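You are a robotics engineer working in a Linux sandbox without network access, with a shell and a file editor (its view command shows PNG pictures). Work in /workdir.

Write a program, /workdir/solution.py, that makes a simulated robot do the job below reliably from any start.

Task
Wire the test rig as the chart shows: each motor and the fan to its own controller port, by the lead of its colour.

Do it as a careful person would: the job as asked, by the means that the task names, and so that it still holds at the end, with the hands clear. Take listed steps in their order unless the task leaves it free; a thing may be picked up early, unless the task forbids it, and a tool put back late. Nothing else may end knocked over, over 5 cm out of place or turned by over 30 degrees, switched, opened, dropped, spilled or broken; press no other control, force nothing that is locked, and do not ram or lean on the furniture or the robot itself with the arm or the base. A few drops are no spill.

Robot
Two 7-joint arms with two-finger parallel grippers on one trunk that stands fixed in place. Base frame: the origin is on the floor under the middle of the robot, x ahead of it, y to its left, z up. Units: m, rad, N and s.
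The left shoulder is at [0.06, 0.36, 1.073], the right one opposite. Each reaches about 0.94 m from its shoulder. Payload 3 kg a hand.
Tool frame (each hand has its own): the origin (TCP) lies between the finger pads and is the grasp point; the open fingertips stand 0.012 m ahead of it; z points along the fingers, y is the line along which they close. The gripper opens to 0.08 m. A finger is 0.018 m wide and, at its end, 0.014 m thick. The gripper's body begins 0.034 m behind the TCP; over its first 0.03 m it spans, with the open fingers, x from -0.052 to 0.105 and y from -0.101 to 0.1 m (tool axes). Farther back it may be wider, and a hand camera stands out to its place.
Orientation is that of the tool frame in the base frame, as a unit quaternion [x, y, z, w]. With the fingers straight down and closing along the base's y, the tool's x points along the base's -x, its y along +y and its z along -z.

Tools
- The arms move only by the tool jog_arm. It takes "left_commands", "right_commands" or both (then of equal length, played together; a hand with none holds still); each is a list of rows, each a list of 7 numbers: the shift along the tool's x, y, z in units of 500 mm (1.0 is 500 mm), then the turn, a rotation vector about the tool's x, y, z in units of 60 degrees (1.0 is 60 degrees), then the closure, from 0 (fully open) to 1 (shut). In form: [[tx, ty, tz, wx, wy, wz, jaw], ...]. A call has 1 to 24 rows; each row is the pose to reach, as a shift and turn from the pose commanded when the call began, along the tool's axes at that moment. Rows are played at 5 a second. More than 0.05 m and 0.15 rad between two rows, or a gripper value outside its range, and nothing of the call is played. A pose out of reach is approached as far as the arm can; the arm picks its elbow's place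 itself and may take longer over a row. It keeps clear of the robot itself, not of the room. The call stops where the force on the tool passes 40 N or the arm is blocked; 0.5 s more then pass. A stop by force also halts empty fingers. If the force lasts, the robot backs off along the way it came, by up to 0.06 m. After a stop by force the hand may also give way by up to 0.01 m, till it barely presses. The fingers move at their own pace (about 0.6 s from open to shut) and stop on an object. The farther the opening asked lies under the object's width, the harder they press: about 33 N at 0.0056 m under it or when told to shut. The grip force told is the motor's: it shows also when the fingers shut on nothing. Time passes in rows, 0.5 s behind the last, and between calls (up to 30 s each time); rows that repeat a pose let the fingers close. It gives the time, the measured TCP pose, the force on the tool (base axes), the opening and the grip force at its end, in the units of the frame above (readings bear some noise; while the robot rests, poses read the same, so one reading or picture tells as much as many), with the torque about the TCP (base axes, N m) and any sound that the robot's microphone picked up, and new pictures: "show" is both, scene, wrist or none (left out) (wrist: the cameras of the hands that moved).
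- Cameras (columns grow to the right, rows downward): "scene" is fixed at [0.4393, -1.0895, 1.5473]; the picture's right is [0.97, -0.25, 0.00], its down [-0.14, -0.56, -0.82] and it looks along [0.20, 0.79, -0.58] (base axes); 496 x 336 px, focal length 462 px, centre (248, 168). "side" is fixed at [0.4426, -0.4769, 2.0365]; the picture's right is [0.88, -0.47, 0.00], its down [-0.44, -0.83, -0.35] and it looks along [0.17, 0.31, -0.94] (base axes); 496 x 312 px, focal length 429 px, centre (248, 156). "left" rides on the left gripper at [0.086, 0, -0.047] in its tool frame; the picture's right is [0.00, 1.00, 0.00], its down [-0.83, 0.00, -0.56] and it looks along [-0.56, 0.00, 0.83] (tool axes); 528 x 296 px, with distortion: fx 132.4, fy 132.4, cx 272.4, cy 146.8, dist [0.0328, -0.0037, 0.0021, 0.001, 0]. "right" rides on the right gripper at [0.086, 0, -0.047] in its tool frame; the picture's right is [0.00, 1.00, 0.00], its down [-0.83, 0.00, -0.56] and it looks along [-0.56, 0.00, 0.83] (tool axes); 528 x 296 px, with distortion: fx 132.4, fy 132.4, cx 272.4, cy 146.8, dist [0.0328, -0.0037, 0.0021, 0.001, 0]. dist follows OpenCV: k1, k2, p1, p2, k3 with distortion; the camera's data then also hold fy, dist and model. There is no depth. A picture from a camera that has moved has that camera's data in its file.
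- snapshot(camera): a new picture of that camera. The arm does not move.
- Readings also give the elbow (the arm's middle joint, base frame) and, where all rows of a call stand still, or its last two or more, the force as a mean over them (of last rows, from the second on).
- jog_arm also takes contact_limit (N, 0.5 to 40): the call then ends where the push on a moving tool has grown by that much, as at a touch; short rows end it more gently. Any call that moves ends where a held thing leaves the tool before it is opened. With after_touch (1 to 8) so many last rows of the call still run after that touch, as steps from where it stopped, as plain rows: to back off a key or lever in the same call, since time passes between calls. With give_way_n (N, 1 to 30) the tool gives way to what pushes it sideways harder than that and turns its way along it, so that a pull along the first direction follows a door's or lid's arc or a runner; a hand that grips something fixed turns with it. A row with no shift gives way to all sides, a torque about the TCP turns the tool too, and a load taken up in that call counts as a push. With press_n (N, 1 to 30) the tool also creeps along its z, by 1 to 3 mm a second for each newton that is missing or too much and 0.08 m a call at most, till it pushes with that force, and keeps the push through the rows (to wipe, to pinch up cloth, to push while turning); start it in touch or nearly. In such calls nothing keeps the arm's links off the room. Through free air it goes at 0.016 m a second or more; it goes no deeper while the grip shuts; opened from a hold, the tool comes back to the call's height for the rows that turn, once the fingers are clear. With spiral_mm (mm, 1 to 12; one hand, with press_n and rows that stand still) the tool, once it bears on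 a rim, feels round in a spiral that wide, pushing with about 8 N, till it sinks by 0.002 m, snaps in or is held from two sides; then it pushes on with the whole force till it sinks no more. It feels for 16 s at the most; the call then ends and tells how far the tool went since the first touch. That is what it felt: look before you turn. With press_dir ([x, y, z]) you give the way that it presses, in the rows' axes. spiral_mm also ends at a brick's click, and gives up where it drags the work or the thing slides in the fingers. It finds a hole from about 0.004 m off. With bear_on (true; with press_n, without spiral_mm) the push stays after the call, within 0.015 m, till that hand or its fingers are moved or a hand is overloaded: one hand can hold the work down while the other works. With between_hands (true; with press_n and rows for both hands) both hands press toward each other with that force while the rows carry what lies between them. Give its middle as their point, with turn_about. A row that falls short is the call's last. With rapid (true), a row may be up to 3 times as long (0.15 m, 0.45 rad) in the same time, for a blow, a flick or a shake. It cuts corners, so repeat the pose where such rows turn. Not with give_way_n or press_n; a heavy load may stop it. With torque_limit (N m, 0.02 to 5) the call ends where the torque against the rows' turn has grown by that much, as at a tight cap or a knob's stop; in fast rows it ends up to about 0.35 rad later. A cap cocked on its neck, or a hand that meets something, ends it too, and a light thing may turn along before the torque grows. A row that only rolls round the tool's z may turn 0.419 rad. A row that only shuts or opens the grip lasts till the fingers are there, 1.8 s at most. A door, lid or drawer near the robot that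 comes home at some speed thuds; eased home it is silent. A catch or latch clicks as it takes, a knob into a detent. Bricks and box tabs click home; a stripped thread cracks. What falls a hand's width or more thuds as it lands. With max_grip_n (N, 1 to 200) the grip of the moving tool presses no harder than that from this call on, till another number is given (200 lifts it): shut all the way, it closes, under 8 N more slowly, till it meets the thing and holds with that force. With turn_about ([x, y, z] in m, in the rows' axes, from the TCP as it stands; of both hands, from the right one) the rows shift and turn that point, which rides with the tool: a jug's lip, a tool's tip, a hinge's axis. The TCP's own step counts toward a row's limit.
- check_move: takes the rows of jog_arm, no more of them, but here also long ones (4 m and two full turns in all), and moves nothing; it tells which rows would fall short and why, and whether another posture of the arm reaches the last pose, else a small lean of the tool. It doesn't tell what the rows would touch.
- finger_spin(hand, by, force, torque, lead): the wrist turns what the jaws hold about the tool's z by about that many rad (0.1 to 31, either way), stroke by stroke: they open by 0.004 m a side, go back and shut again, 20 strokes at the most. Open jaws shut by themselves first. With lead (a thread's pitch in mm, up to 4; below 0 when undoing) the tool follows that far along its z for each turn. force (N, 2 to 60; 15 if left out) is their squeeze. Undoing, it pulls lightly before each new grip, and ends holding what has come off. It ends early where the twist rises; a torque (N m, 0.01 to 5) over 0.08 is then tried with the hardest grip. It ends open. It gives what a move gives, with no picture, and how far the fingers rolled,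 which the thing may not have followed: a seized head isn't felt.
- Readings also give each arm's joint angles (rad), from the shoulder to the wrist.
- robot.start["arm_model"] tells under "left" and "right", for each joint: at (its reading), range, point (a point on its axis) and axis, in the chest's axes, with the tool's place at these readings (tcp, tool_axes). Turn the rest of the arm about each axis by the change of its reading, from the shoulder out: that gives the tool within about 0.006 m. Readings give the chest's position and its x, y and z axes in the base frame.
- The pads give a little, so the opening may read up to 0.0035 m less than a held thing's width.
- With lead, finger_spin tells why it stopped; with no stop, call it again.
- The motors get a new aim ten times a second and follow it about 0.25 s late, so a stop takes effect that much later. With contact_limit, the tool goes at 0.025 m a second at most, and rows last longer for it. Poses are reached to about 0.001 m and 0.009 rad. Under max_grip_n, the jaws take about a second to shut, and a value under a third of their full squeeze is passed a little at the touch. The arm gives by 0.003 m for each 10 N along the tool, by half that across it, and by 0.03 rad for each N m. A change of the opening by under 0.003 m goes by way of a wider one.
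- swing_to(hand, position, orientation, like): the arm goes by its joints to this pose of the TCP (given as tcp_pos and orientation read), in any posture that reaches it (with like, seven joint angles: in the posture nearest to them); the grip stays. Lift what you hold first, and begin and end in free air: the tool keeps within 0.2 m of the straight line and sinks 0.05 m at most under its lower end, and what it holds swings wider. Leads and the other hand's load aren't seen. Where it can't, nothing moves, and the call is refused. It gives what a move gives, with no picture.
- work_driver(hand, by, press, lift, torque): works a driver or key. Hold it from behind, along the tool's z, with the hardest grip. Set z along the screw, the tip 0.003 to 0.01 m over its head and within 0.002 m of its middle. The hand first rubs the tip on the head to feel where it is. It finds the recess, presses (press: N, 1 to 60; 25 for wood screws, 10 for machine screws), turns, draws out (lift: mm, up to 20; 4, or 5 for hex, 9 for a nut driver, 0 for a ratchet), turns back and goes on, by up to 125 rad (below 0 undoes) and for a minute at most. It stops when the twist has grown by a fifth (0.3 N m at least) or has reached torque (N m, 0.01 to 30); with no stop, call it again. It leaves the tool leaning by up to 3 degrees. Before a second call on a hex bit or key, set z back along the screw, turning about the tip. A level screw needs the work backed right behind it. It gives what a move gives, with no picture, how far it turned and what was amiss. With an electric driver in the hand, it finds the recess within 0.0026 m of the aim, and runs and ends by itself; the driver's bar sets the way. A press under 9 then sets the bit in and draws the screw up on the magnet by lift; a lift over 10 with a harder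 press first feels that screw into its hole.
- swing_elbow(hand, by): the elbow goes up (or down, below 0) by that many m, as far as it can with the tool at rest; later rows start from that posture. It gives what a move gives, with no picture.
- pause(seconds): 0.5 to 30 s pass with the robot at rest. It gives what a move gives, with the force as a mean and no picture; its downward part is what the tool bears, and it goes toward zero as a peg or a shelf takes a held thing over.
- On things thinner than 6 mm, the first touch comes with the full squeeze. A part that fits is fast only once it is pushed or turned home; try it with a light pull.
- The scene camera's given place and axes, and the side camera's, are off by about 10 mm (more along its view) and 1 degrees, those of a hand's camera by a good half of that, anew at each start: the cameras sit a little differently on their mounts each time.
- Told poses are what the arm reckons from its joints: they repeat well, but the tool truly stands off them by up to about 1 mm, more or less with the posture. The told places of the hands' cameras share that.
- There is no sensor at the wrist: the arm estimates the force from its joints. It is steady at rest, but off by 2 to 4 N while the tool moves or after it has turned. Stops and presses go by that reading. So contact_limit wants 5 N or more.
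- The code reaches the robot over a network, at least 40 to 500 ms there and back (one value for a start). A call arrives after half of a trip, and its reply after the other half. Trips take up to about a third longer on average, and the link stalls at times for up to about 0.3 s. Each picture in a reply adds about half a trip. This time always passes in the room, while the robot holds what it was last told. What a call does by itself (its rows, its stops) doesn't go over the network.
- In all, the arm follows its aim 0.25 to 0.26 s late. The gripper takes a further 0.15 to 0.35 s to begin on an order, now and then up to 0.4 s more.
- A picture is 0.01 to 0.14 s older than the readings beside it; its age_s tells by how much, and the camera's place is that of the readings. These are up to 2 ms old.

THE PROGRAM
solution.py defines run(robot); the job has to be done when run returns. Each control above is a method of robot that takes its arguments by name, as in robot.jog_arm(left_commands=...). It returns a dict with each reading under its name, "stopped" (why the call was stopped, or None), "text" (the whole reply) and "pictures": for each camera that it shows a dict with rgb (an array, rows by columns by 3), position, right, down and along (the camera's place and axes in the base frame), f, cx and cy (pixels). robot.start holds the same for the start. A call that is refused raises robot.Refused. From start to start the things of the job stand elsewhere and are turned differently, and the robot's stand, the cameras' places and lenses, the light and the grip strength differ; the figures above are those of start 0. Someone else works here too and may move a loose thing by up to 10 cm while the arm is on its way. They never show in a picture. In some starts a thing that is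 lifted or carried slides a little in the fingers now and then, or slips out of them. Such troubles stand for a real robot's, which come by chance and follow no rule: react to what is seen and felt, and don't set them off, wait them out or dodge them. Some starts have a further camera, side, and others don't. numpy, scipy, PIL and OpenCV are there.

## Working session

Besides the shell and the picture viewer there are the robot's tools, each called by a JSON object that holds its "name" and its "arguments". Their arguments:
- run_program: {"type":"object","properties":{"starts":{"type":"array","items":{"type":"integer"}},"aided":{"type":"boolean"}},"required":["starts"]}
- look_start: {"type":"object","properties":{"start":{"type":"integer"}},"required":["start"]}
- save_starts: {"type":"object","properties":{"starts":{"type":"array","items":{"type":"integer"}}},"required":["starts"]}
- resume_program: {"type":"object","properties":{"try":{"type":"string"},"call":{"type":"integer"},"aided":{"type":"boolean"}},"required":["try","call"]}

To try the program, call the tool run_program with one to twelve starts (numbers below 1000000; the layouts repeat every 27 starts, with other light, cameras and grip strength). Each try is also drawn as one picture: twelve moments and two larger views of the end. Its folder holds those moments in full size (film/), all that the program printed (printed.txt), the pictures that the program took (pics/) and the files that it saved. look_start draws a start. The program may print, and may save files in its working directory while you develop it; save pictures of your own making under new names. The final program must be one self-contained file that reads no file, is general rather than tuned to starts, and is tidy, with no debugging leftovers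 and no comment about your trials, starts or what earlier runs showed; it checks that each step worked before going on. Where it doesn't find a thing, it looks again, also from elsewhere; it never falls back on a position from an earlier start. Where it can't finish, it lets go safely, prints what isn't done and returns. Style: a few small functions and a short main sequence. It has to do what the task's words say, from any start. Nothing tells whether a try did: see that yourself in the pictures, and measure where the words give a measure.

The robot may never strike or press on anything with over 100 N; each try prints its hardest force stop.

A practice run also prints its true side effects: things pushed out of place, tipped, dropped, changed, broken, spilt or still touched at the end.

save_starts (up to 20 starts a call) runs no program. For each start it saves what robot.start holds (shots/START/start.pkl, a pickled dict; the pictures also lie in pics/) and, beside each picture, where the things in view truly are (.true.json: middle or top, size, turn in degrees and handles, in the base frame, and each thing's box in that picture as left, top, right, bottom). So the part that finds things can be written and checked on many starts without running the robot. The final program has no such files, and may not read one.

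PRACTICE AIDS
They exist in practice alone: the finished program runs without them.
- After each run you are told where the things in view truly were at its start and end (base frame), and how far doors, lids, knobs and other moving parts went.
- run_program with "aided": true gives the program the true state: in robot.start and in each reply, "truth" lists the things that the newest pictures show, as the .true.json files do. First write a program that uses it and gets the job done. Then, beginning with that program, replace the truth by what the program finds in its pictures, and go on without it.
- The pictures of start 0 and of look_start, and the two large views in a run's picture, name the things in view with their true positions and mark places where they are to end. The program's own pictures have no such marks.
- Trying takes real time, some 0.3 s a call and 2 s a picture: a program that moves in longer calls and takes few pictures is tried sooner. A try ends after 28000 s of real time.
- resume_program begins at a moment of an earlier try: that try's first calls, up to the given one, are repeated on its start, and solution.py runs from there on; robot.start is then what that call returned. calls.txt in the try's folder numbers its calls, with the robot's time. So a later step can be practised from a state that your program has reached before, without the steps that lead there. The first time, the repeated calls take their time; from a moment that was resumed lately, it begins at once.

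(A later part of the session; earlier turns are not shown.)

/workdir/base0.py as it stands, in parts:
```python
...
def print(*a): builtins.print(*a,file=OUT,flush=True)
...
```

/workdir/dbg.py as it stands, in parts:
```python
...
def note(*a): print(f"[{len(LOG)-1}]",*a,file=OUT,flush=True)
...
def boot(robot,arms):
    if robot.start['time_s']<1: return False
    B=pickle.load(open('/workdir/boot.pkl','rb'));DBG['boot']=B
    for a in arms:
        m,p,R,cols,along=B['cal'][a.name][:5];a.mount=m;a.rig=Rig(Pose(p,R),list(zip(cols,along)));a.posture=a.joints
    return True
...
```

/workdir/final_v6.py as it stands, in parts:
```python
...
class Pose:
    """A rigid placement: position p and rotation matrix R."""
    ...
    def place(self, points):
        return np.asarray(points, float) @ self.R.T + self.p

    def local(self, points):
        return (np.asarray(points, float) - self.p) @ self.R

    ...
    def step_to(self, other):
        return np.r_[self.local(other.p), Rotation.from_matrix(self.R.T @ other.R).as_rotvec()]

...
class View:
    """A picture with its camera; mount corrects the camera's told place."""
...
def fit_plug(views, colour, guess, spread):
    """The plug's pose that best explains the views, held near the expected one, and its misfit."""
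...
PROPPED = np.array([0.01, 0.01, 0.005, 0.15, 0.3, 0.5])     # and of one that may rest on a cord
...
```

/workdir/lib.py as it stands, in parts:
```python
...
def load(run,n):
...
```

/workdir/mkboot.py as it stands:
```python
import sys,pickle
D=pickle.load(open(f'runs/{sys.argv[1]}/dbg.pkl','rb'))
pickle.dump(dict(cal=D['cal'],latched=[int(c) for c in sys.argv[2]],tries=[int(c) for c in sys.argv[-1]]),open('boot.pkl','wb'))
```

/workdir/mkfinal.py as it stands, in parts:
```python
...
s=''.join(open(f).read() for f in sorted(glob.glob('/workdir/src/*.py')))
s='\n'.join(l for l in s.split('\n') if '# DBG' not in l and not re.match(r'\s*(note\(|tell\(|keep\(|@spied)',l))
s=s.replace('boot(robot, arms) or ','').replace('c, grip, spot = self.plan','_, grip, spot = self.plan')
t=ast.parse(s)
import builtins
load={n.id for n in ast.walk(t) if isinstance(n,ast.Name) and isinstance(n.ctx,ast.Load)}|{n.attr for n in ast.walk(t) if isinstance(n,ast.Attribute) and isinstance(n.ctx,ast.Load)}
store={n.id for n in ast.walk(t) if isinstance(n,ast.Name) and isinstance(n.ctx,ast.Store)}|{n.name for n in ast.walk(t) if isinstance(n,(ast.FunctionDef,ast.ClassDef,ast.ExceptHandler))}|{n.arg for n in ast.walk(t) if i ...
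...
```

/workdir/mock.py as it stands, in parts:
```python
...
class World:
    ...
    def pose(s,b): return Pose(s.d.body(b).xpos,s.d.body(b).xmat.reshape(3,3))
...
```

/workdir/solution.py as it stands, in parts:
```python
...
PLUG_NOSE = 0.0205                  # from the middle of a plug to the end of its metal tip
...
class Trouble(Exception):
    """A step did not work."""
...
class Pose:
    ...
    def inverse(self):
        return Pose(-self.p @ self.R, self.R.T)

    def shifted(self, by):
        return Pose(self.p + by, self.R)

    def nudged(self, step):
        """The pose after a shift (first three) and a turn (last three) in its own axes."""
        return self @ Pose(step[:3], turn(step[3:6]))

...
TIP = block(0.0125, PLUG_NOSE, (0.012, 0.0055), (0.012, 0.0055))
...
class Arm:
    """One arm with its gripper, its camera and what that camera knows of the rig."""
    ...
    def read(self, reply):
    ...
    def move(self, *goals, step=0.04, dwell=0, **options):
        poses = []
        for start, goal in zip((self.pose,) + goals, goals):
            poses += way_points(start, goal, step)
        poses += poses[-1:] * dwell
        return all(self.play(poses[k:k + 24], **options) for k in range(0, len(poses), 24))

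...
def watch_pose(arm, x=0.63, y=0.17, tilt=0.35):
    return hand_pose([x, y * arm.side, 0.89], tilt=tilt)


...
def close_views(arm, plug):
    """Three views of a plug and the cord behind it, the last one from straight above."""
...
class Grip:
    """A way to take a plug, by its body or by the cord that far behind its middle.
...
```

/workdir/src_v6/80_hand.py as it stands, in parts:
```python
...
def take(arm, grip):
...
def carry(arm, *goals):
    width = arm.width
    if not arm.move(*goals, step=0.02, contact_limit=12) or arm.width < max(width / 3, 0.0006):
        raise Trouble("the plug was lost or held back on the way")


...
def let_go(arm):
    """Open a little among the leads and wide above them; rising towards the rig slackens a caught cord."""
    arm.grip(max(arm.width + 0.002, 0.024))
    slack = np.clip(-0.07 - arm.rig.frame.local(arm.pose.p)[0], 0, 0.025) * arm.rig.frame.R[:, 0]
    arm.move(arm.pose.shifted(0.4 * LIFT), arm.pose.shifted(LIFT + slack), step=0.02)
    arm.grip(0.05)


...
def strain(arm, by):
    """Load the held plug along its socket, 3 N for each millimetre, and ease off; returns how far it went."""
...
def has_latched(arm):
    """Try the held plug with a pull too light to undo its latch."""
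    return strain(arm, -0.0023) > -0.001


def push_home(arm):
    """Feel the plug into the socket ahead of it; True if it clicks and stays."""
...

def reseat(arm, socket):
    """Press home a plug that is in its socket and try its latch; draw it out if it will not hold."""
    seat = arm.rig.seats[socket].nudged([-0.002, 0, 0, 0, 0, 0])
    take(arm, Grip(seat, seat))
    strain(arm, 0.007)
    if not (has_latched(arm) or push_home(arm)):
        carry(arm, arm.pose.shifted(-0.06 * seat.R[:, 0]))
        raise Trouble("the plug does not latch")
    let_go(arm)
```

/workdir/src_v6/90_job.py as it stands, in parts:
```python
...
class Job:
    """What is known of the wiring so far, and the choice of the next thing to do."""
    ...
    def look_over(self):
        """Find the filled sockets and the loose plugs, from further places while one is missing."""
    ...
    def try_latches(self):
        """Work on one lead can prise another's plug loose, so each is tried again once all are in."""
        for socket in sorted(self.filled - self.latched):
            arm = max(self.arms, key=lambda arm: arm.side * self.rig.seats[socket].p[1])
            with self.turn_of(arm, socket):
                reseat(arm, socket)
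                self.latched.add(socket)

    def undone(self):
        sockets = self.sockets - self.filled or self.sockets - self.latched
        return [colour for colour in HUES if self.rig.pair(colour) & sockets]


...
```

{"name": "resume_program", "arguments": {"try": "019_start115", "call": 504, "aided": true}}

```text
start 115: the program ran to its end; ended at 1192 s after 262 calls; force stops 0; side effects: none; picture: runs/027_start115/film.png
truly, at the start (base frame, m): red lead middle [0.663, 0.248, 0.743]; red plug middle [0.767, 0.261, 0.746], turned -112.0 degrees; red plug middle [0.73, 0.168, 0.746], turned -112.0 degrees; blue lead middle [0.597, 0.03, 0.744]; blue plug middle [0.676, 0.097, 0.746], turned -79.0 degrees; blue plug middle [0.697, -0.001, 0.747], turned -79.0 degrees; yellow lead middle [0.675, 0.001, 0.743]; yellow plug middle [0.773, 0.038, 0.746], turned -98.0 degrees; yellow plug middle [0.759, -0.062, 0.746], turned -98.0 degrees; green lead middle [0.635, -0.147, 0.743]; green plug middle [0.739, -0.14, 0.746], turned -115.0 degrees; green plug middle [0.697, -0.231, 0.746], turned -115.0 degrees; orange lead middle [0.633, -0.378, 0.743]; orange plug middle [0.726, -0.331, 0.746], turned -92.0 degrees; orange plug middle [0.723, -0.431, 0.746], turned -92.0 degrees
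truly, at the end (base frame, m): red lead middle [0.694, 0.09, 0.756]; red plug middle [0.782, 0.159, 0.768], turned -90.0 degrees; red plug middle [0.782, 0.02, 0.771], turned -90.0 degrees; blue lead middle [0.693, 0.031, 0.758]; blue plug middle [0.782, 0.089, 0.771], turned -90.0 degrees; blue plug middle [0.782, -0.027, 0.771], turned -90.0 degrees; yellow lead middle [0.697, -0.158, 0.761]; yellow plug middle [0.782, -0.075, 0.771], turned -90.0 degrees; yellow plug middle [0.782, -0.24, 0.771], turned -90.0 degrees; green lead middle [0.7, -0.214, 0.754]; green plug middle [0.782, -0.123, 0.769], turned -90.0 degrees; green plug middle [0.782, -0.305, 0.771], turned -90.0 degrees; orange lead middle [0.702, -0.271, 0.755]; orange plug middle [0.782, -0.171, 0.768], turned -90.0 degrees; orange plug middle [0.782, -0.37, 0.769], turned -90.0 degrees
[(0, 8, 7, 1), (-1, -6, -5, 1), (0, -4, -4, 1), (3, -6, -2, 1), (0, -6, -4, 1), (0, 6, 5, 1), (-1, 8, 7, 1), (-1, -6, -4, 1), (5, -5, -2, 1), (-1, 6, 4, 1)]
```

```bash
cd /workdir && cat > t_seat.py <<'EOF'
import pickle,glob,sys
from final_v6 import *
np.set_printoptions(precision=1,suppress=True,linewidth=220)
S=[]
for f in sorted(glob.glob('runs/02[7-9]*/dbg.pkl')): S+=pickle.load(open(f,'rb')).get('seated',[])
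T=np.array([s[6]['tilt']-90 for s in S],float);print(T)
for SP in ([0.003,0.002,0.003,0.01,0.2,0.02],[0.001,0.002,0.001,0.01,0.2,0.02],PROPPED):
    R=[]
    for k,c,pics,m,p,Rm,t,asked in S:
        seat=Pose(p,Rm);f,mis=fit_plug([View(x,m) for x in pics],c,seat,np.array(SP));x=seat.step_to(f)
        rear=seat.local(f.place([-0.0125,0,0]))
        R.append([-np.degrees(x[4]),-np.degrees(x[2]/0.0165),-np.degrees(rear[2]/0.029),x[0]*1e3,mis*10])
    R=np.array(R);E=R[:,:3]-T[:,None]
    print(SP,'bias',E.mean(0),'sd',E.std(0),'max',abs(E).max(0),'x',R[:,3].mean().round(1),R[:,3].std().round(1),'mis',R[:,4].max().round(1));print(E[:,0]);print(E[:,2])
EOF
python t_seat.py; python mkboot.py 019_start122 544
```

```text
[ 0.  7. -1. -5.  0. -4.  3. -2.  0. -4.  0.  5. -1.  7. -1. -4.  5. -2. -1.  4.]
[0.003, 0.002, 0.003, 0.01, 0.2, 0.02] bias [-2.   3.2  1. ] sd [1.  1.  0.9] max [4.3 5.2 3.2] x -0.1 0.3 mis 4.1
[-3.   0.6 -4.3 -2.8 -2.8 -1.7 -2.5 -2.1 -2.4 -1.7 -2.7 -1.8 -1.  -1.5 -1.3 -1.4 -2.  -2.4 -1.8 -0.9]
[ 0.   3.2 -0.6  0.2 -0.4  1.1  1.   1.   0.1  1.5  0.9  2.   1.6  1.2  2.   0.9  1.4  0.5  0.6  1.7]
[0.001, 0.002, 0.001, 0.01, 0.2, 0.02] bias [-2.   3.2  0.9] sd [0.9 0.9 0.8] max [4.3 4.9 2.9] x -0.1 0.3 mis 4.1
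[-3.   0.3 -4.3 -2.8 -2.8 -1.6 -2.5 -2.1 -2.4 -1.7 -2.7 -1.9 -1.  -1.5 -1.3 -1.4 -2.  -2.4 -1.8 -0.9]
[ 0.   2.9 -0.6  0.2 -0.5  1.1  0.9  1.   0.1  1.5  0.8  1.8  1.6  1.1  2.   0.9  1.2  0.5  0.6  1.6]
[0.  0.  0.  0.1 0.3 0.5] bias [-1.9  3.3  1. ] sd [1.  1.  0.9] max [4.2 5.2 3.4] x -0.1 0.3 mis 4.1
[-3.2  1.  -4.2 -2.9 -2.6 -1.4 -2.1 -2.1 -2.4 -1.6 -2.7 -1.7 -0.9 -1.5 -1.3 -1.4 -1.9 -2.4 -1.8 -0.9]
[-0.   3.4 -0.4  0.  -0.4  1.2  1.3  1.   0.1  1.6  0.9  2.1  1.6  1.2  2.   0.9  1.4  0.6  0.6  1.7]
```

{"name": "resume_program", "arguments": {"try": "019_start122", "call": 544, "aided": true}}

```text
start 122: the program ran to its end; ended at 1261 s after 262 calls; force stops 0; side effects: none; picture: runs/028_start122/film.png
truly, at the start (base frame, m): red lead middle [0.683, 0.281, 0.743]; red plug middle [0.787, 0.276, 0.746], turned -121.0 degrees; red plug middle [0.735, 0.191, 0.746], turned -121.0 degrees; blue lead middle [0.63, -0.019, 0.743]; blue plug middle [0.705, 0.054, 0.746], turned -75.0 degrees; blue plug middle [0.732, -0.043, 0.746], turned -75.0 degrees; yellow lead middle [0.657, -0.038, 0.745]; yellow plug middle [0.751, 0.012, 0.746], turned -96.0 degrees; yellow plug middle [0.741, -0.088, 0.746], turned -96.0 degrees; green lead middle [0.576, -0.142, 0.743]; green plug middle [0.664, -0.086, 0.746], turned -86.0 degrees; green plug middle [0.671, -0.186, 0.746], turned -86.0 degrees; orange lead middle [0.632, -0.337, 0.743]; orange plug middle [0.719, -0.279, 0.746], turned -85.0 degrees; orange plug middle [0.727, -0.379, 0.746], turned -85.0 degrees
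truly, at the end (base frame, m): red lead middle [0.695, 0.14, 0.755]; red plug middle [0.782, 0.21, 0.769], turned -90.0 degrees; red plug middle [0.782, 0.071, 0.771], turned -90.0 degrees; blue lead middle [0.693, 0.081, 0.755]; blue plug middle [0.782, 0.14, 0.769], turned -90.0 degrees; blue plug middle [0.782, 0.023, 0.769], turned -90.0 degrees; yellow lead middle [0.7, -0.114, 0.757]; yellow plug middle [0.782, -0.025, 0.771], turned -90.0 degrees; yellow plug middle [0.782, -0.19, 0.768], turned -91.0 degrees; green lead middle [0.7, -0.164, 0.754]; green plug middle [0.782, -0.073, 0.769], turned -90.0 degrees; green plug middle [0.782, -0.255, 0.77], turned -90.0 degrees; orange lead middle [0.703, -0.22, 0.752]; orange plug middle [0.782, -0.121, 0.769], turned -89.0 degrees; orange plug middle [0.782, -0.32, 0.769], turned -91.0 degrees
[(0, 6, 5, 1), (-1, 4, 3, 1), (-1, -6, -5, 1), (0, 4, 3, 1), (0, -4, -3, 1), (0, 6, 5, 1), (1, 4, 4, 1), (0, 6, 6, 1), (6, -6, 0, 1), (-1, 4, 3, 1)]
```

```bash
cd /workdir && python mkboot.py 017_start125 1; tail -n1 runs/017_start125/calls.txt; tail -n1 runs/017_start127/calls.txt
```

```text
572 956.0 s jog_arm
496 774.4 s jog_arm
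```

{"name": "resume_program", "arguments": {"try": "017_start125", "call": 572, "aided": true}}

```text
start 125: the program ran to its end; ended at 1260 s after 262 calls; force stops 0; side effects: none; picture: runs/029_start125/film.png
truly, at the start (base frame, m): red lead middle [0.588, 0.192, 0.743]; red plug middle [0.634, 0.286, 0.746], turned -55.0 degrees; red plug middle [0.692, 0.204, 0.746], turned -55.0 degrees; blue lead middle [0.658, 0.043, 0.743]; blue plug middle [0.713, 0.131, 0.746], turned -61.0 degrees; blue plug middle [0.762, 0.044, 0.746], turned -60.0 degrees; yellow lead middle [0.654, -0.166, 0.747]; yellow plug middle [0.734, -0.1, 0.746], turned -80.0 degrees; yellow plug middle [0.751, -0.198, 0.746], turned -80.0 degrees; green lead middle [0.556, -0.064, 0.743]; green plug middle [0.657, -0.039, 0.746], turned -105.0 degrees; green plug middle [0.632, -0.135, 0.746], turned -105.0 degrees; orange lead middle [0.589, -0.303, 0.743]; orange plug middle [0.693, -0.3, 0.746], turned -117.0 degrees; orange plug middle [0.647, -0.389, 0.746], turned -117.0 degrees
truly, at the end (base frame, m): red lead middle [0.695, 0.14, 0.756]; red plug middle [0.782, 0.21, 0.769], turned -90.0 degrees; red plug middle [0.782, 0.071, 0.771], turned -90.0 degrees; blue lead middle [0.693, 0.081, 0.753]; blue plug middle [0.782, 0.14, 0.769], turned -90.0 degrees; blue plug middle [0.782, 0.023, 0.768], turned -90.0 degrees; yellow lead middle [0.698, -0.108, 0.758]; yellow plug middle [0.782, -0.025, 0.771], turned -90.0 degrees; yellow plug middle [0.782, -0.19, 0.769], turned -90.0 degrees; green lead middle [0.7, -0.161, 0.757]; green plug middle [0.782, -0.073, 0.771], turned -90.0 degrees; green plug middle [0.782, -0.255, 0.769],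 turned -90.0 degrees; orange lead middle [0.703, -0.221, 0.755]; orange plug middle [0.781, -0.121, 0.772], turned -89.0 degrees; orange plug middle [0.782, -0.32, 0.769], turned -90.0 degrees; wiring chart middle [1.058, -0.129, 0.873], turned -105.0 degrees
[(0, 4, 3, 1), (-1, 4, 3, 1), (-1, -4, -3, 1), (-1, 8, 6, 1), (0, -6, -5, 1), (-1, -4, -3, 1), (-3, -6, -7, 1), (-1, 4, 4, 1), (0, 6, 4, 1), (0, 4, 4, 1)]
```

```bash
cd /workdir && sed -i 's/for SP in (.*/for SP in ([0.001,0.002,0.001,0.01,0.2,0.02],PROPPED):/; s/;print(E\[:,0\]);/;/' t_seat.py && python t_seat.py
```

```text
[ 0.  7. -1. -5.  0. -4.  3. -2.  0. -4.  0.  5. -1.  7. -1. -4.  5. -2. -1.  4.  0.  5. -1.  3. -1. -5.  0.  3.  0. -3.  0.  5.  1.  4.  0.  6.  6.  0. -1.  3.  0.  3. -1.  3. -1. -3. -1.  6.  0. -5. -1. -3. -3. -7.
 -1.  4.  0.  4.  0.  4.]
[0.001, 0.002, 0.001, 0.01, 0.2, 0.02] bias [-2.2  2.9  0.7] sd [1.2 1.  1. ] max [5.  5.6 2.9] x -0.3 0.3 mis 4.1
[ 0.   2.9 -0.6  0.2 -0.5  1.1  0.9  1.   0.1  1.5  0.8  1.8  1.6  1.1  2.   0.9  1.2  0.5  0.6  1.6 -0.4  0.2 -1.5 -1.3  1.   0.9 -0.9  0.1  0.3  0.8  0.7  1.6  1.8  1.3  2.5  0.7  0.9  0.4  1.   1.   0.2 -0.2 -1.5
  0.7 -0.6 -0.1 -0.4 -0.5  1.8  1.9  0.8  1.4  0.7  2.2  1.6  1.  -0.1  1.  -0.2  2.2]
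[0.  0.  0.  0.1 0.3 0.5] bias [-2.2  3.   0.8] sd [1.2 1.  1. ] max [5.  5.7 3.4] x -0.3 0.3 mis 4.1
[-0.   3.4 -0.4  0.  -0.4  1.2  1.3  1.   0.1  1.6  0.9  2.1  1.6  1.2  2.   0.9  1.4  0.6  0.6  1.7 -0.5  0.3 -1.6 -1.3  1.1  0.9 -0.9  0.2  0.3  0.8  0.7  2.   1.8  1.3  2.5  0.8  1.1  0.8  1.   1.1  0.3 -0.2 -1.5
  0.9 -0.7 -0.3 -0.3 -0.3  1.8  1.9  0.8  1.4  0.7  2.2  1.6  1.1  0.   1.1 -0.2  2.3]
```

```bash
cd /workdir && grep -n "def reseat" -A16 src/80_hand.py && python - <<'EOF'
import re
p='src/80_hand.py';s=open(p).read()
i=s.index('def reseat(')
new='''def sag_of(arm, socket):
    """The angle by which the plug in a socket hangs down from its tip, or 0 if it sits about level."""
    seat = arm.rig.seats[socket]
    plug, misfit = fit_plug(close_views(arm, seat), arm.rig.colours[socket], seat, PROPPED)
    sag = -seat.local(plug.place([-PLUG_NOSE, 0, 0]))[2] / (PLUG_NOSE + TIP[..., 0].mean())
    note('   sag', round(np.degrees(sag), 1), round(misfit, 2))
    return np.clip(sag, -0.14, 0.14) if misfit < 0.7 and abs(sag) > 0.05 else 0


def reseat(arm, socket):
    """Level a plug that is in its socket, press it home and try its latch; draw it out if it will not hold."""
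    place, tip = (arm.rig.seats[socket] @ Pose([x, 0, 0]) for x in (-0.002, TIP[..., 0].mean()))
    for _ in range(3):
        sag = sag_of(arm, socket)
        take(arm, Grip(place, place))
        if sag:
            arm.move(tip.nudged([0, 0, 0, 0, sag, 0]) @ tip.inverse() @ arm.pose, dwell=2)
        strain(arm, 0.007)
        if not (has_latched(arm) or push_home(arm)):
            carry(arm, arm.pose.shifted(-0.06 * place.R[:, 0]))
            raise Trouble("the plug does not latch")
        let_go(arm)
        if not sag:
            break


'''
print(repr(s[-120:]))
open(p,'w').write(s[:i]+new)
EOF
head -n 4 src/90_job.py; cat mkfinal.py; cat mt.sh; cat sb.sh; cat > exp10.py <<'EOF'

@spied
def run(robot):
    arms = [Arm(robot, "left"), Arm(robot, "right")]
    for a in arms:
        a.move(watch_pose(a))
    boot(robot, arms)
    job = Job(arms); job.tries = Counter(range(10))
    def tilts():
        T = {round(t['centre'][1], 2): t for d in LOG[-4:] for t in d.get('truth', []) if t['name'].endswith('plug')}
        print([(T[y]['centre'][0], T[y]['tilt'] - 90) for y in sorted(T)[::-1]])
    job.look_over(); tilts(); job.try_latches(); job.look_over(); tilts(); print(job.undone())
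EOF
cat dbg.py src/*.py exp10.py > solution.py; python -m py_compile solution.py; tail -n1 runs/029_start125/calls.txt
```

```text
131:def reseat(arm, socket):
132-    """Press home a plug that is in its socket and try its latch; draw it out if it will not hold."""
133-    seat = arm.rig.seats[socket].nudged([-0.002, 0, 0, 0, 0, 0])
134-    take(arm, Grip(seat, seat))
135-    strain(arm, 0.007)
136-    if not (has_latched(arm) or push_home(arm)):
137-        carry(arm, arm.pose.shifted(-0.06 * seat.R[:, 0]))
138-        raise Trouble("the plug does not latch")
139-    let_go(arm)
140-
141-
'  carry(arm, arm.pose.shifted(-0.06 * seat.R[:, 0]))\n        raise Trouble("the plug does not latch")\n    let_go(arm)\n\n\n'
# ---------------------------------------------------------------- the job

# Places (x, y outwards) to look from, one after the other, and the least score of a plug seen by then.
LOOKOUTS = [(0.63, 0.17, 1.2), (0.56, 0.20, 1.2), (0.66, 0.13, 1.2), (0.62, 0.36, 1.2), (0.59, 0.13, 0.95)]
import glob,re,ast,sys
s=''.join(open(f).read() for f in sorted(glob.glob('/workdir/src/*.py')))
s='\n'.join(l for l in s.split('\n') if '# DBG' not in l and not re.match(r'\s*(note\(|tell\(|keep\(|@spied)',l))
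s=s.replace('boot(robot, arms) or ','').replace('c, grip, spot = self.plan','_, grip, spot = self.plan')
t=ast.parse(s)
import builtins
load={n.id for n in ast.walk(t) if isinstance(n,ast.Name) and isinstance(n.ctx,ast.Load)}|{n.attr for n in ast.walk(t) if isinstance(n,ast.Attribute) and isinstance(n.ctx,ast.Load)}
store={n.id for n in ast.walk(t) if isinstance(n,ast.Name) and isinstance(n.ctx,ast.Store)}|{n.name for n in ast.walk(t) if isinstance(n,(ast.FunctionDef,ast.ClassDef,ast.ExceptHandler))}|{n.arg for n in ast.walk(t) if isinstance(n,ast.arg)}|{n.asname or n.name for n in ast.walk(t) if isinstance(n,ast.alias)}|{n.attr for n in ast.walk(t) if isinstance(n,ast.Attribute) and isinstance(n.ctx,ast.Store)}
print('unused',store-load-{None,'_','run','__init__','__matmul__'});print('undefined',{n.id for n in ast.walk(t) if isinstance(n,ast.Name)}-store-set(dir(builtins)))
print('long lines',[i+1 for i,l in enumerate(s.split('\n')) if len(l)>120],'lines',s.count('\n'))
open(sys.argv[1] if len(sys.argv)>1 else '/workdir/solution.py','w').write(s)
#!/bin/bash
# mt.sh TAG "seeds" [overrides] : run listed seeds on two processes
cd /workdir; T=$1; S=($2); shift 2; mkdir -p m/$T; rm -rf m/$T/*; cp -r ${SRC:-src} m/$T/src
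printf '%s\n' "${S[@]}" | xargs -P2 -I{} python mr.py m/$T/src $T {},{}-0 "$@"; python ms.py $T
#!/bin/bash
cd /workdir
for d in runs/$1_*; do python sm.py ${d#runs/} | grep -E "==|TROUBLE|NOT IN|<|MISSING|cord|END|GAVE|check|FISH|TIP|REFUSED|push.*push|hcov|Error" | cut -c1-${2:-200}; cat $d/printed.txt; done
834 1260.2 s jog_arm
```

{"name": "resume_program", "arguments": {"try": "029_start125", "call": 834, "aided": true}}

```text
start 125: the program ran to its end; ended at 1662 s after 326 calls; force stops 0; side effects: none; picture: runs/030_start125/film.png
truly, at the start (base frame, m): red lead middle [0.588, 0.192, 0.743]; red plug middle [0.634, 0.286, 0.746], turned -55.0 degrees; red plug middle [0.692, 0.204, 0.746], turned -55.0 degrees; blue lead middle [0.658, 0.043, 0.743]; blue plug middle [0.713, 0.131, 0.746], turned -61.0 degrees; blue plug middle [0.762, 0.044, 0.746], turned -60.0 degrees; yellow lead middle [0.654, -0.166, 0.747]; yellow plug middle [0.734, -0.1, 0.746], turned -80.0 degrees; yellow plug middle [0.751, -0.198, 0.746], turned -80.0 degrees; green lead middle [0.556, -0.064, 0.743]; green plug middle [0.657, -0.039, 0.746], turned -105.0 degrees; green plug middle [0.632, -0.135, 0.746], turned -105.0 degrees; orange lead middle [0.589, -0.303, 0.743]; orange plug middle [0.693, -0.3, 0.746], turned -117.0 degrees; orange plug middle [0.647, -0.389, 0.746], turned -117.0 degrees
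truly, at the end (base frame, m): red lead middle [0.695, 0.141, 0.756]; red plug middle [0.783, 0.21, 0.77], turned -90.0 degrees; red plug middle [0.782, 0.071, 0.77], turned -90.0 degrees; blue lead middle [0.693, 0.081, 0.755]; blue plug middle [0.782, 0.14, 0.769], turned -90.0 degrees; blue plug middle [0.782, 0.023, 0.77], turned -90.0 degrees; yellow lead middle [0.699, -0.108, 0.757]; yellow plug middle [0.782, -0.025, 0.77], turned -90.0 degrees; yellow plug middle [0.782, -0.19, 0.77], turned -90.0 degrees; green lead middle [0.7, -0.161, 0.758]; green plug middle [0.782, -0.073, 0.771], turned -90.0 degrees; green plug middle [0.782, -0.255, 0.77], turned -90.0 degrees; orange lead middle [0.703, -0.22, 0.756]; orange plug middle [0.782, -0.121, 0.77], turned -90.0 degrees; orange plug middle [0.782, -0.32, 0.77], turned -90.0 degrees; wiring chart middle [1.058, -0.129, 0.873], turned -105.0 degrees
[(0.782, 3), (0.782, 3), (0.782, -3), (0.782, 6), (0.782, -5), (0.782, -3), (0.781, -6), (0.782, 4), (0.782, 4), (0.782, 4)]
[(0.783, 1), (0.782, 2), (0.782, 1), (0.782, 0), (0.782, 0), (0.782, -2), (0.782, 0), (0.782, 0), (0.782, 0), (0.782, 0)]
[]
```

```bash
cd /workdir && grep -E "CHECK|sag|TROUBLE|>>|Error" runs/030_start125/out.txt | cut -c1-140 | tr '\n' ';'
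```

```text
[6] CHECK left red 0 t 1264.2 [];[13]    sag 2.0 0.17;[25] CHECK left blue 1 t 1292.5 [];[32]    sag 1.9 0.29;[44] CHECK left red 2 t 1315.4 [];[51]    sag -3.6 0.14;[69]    sag 0.4 0.16;[81] CHECK left blue 3 t 1359.6 [];[88]    sag 5.1 0.23;[106]    sag -1.4 0.21;[118] CHECK right yellow 4 t 1360.4 [];[125]    sag -2.9 0.14;[143]    sag 0.2 0.13;[155] CHECK right green 5 t 1453.3 [];[162]    sag -2.0 0.25;[174] CHECK right orange 6 t 1476.2 [];[181]    sag -4.8 0.14;[199]    sag 0.2 0.13;[211] CHECK right yellow 7 t 1522.0 [];[218]    sag 4.2 0.11;[236]    sag 0.3 0.15;[248] CHECK right green 8 t 1566.9 [];[255]    sag 5.5 0.25;[273]    sag -0.2 0.26;[285] CHECK right orange 9 t 1612.1 [];[292]    sag 4.1 0.12;[310]    sag -0.5 0.14;
```

```bash
cd /workdir && rm -rf src_v7 && cp -r src src_v7 && python mkfinal.py && cp solution.py final_v7.py && grep -nE "DBG|note|audit|tell\(|open\(|pickle" solution.py; diff final_v6.py solution.py
```

```text
unused set()
undefined set()
long lines [] lines 1358
1135a1136,1143
> def sag_of(arm, socket):
>     """The angle by which the plug in a socket hangs down from its tip, or 0 if it sits about level."""
>     seat = arm.rig.seats[socket]
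>     plug, misfit = fit_plug(close_views(arm, seat), arm.rig.colours[socket], seat, PROPPED)
>     sag = -seat.local(plug.place([-PLUG_NOSE, 0, 0]))[2] / (PLUG_NOSE + TIP[..., 0].mean())
>     return np.clip(sag, -0.14, 0.14) if misfit < 0.7 and abs(sag) > 0.05 else 0
> 
> 
1137,1144c1145,1158
<     """Press home a plug that is in its socket and try its latch; draw it out if it will not hold."""
<     seat = arm.rig.seats[socket].nudged([-0.002, 0, 0, 0, 0, 0])
<     take(arm, Grip(seat, seat))
<     strain(arm, 0.007)
<     if not (has_latched(arm) or push_home(arm)):
<         carry(arm, arm.pose.shifted(-0.06 * seat.R[:, 0]))
<         raise Trouble("the plug does not latch")
<     let_go(arm)
---
>     """Level a plug that is in its socket, press it home and try its latch; draw it out if it will not hold."""
>     place, tip = (arm.rig.seats[socket] @ Pose([x, 0, 0]) for x in (-0.002, TIP[..., 0].mean()))
>     for _ in range(3):
>         sag = sag_of(arm, socket)
>         take(arm, Grip(place, place))
>         if sag:
>             arm.move(tip.nudged([0, 0, 0, 0, sag, 0]) @ tip.inverse() @ arm.pose, dwell=2)
>         strain(arm, 0.007)
>         if not (has_latched(arm) or push_home(arm)):
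>             carry(arm, arm.pose.shifted(-0.06 * place.R[:, 0]))
>             raise Trouble("the plug does not latch")
>         let_go(arm)
>         if not sag:
>             break
```

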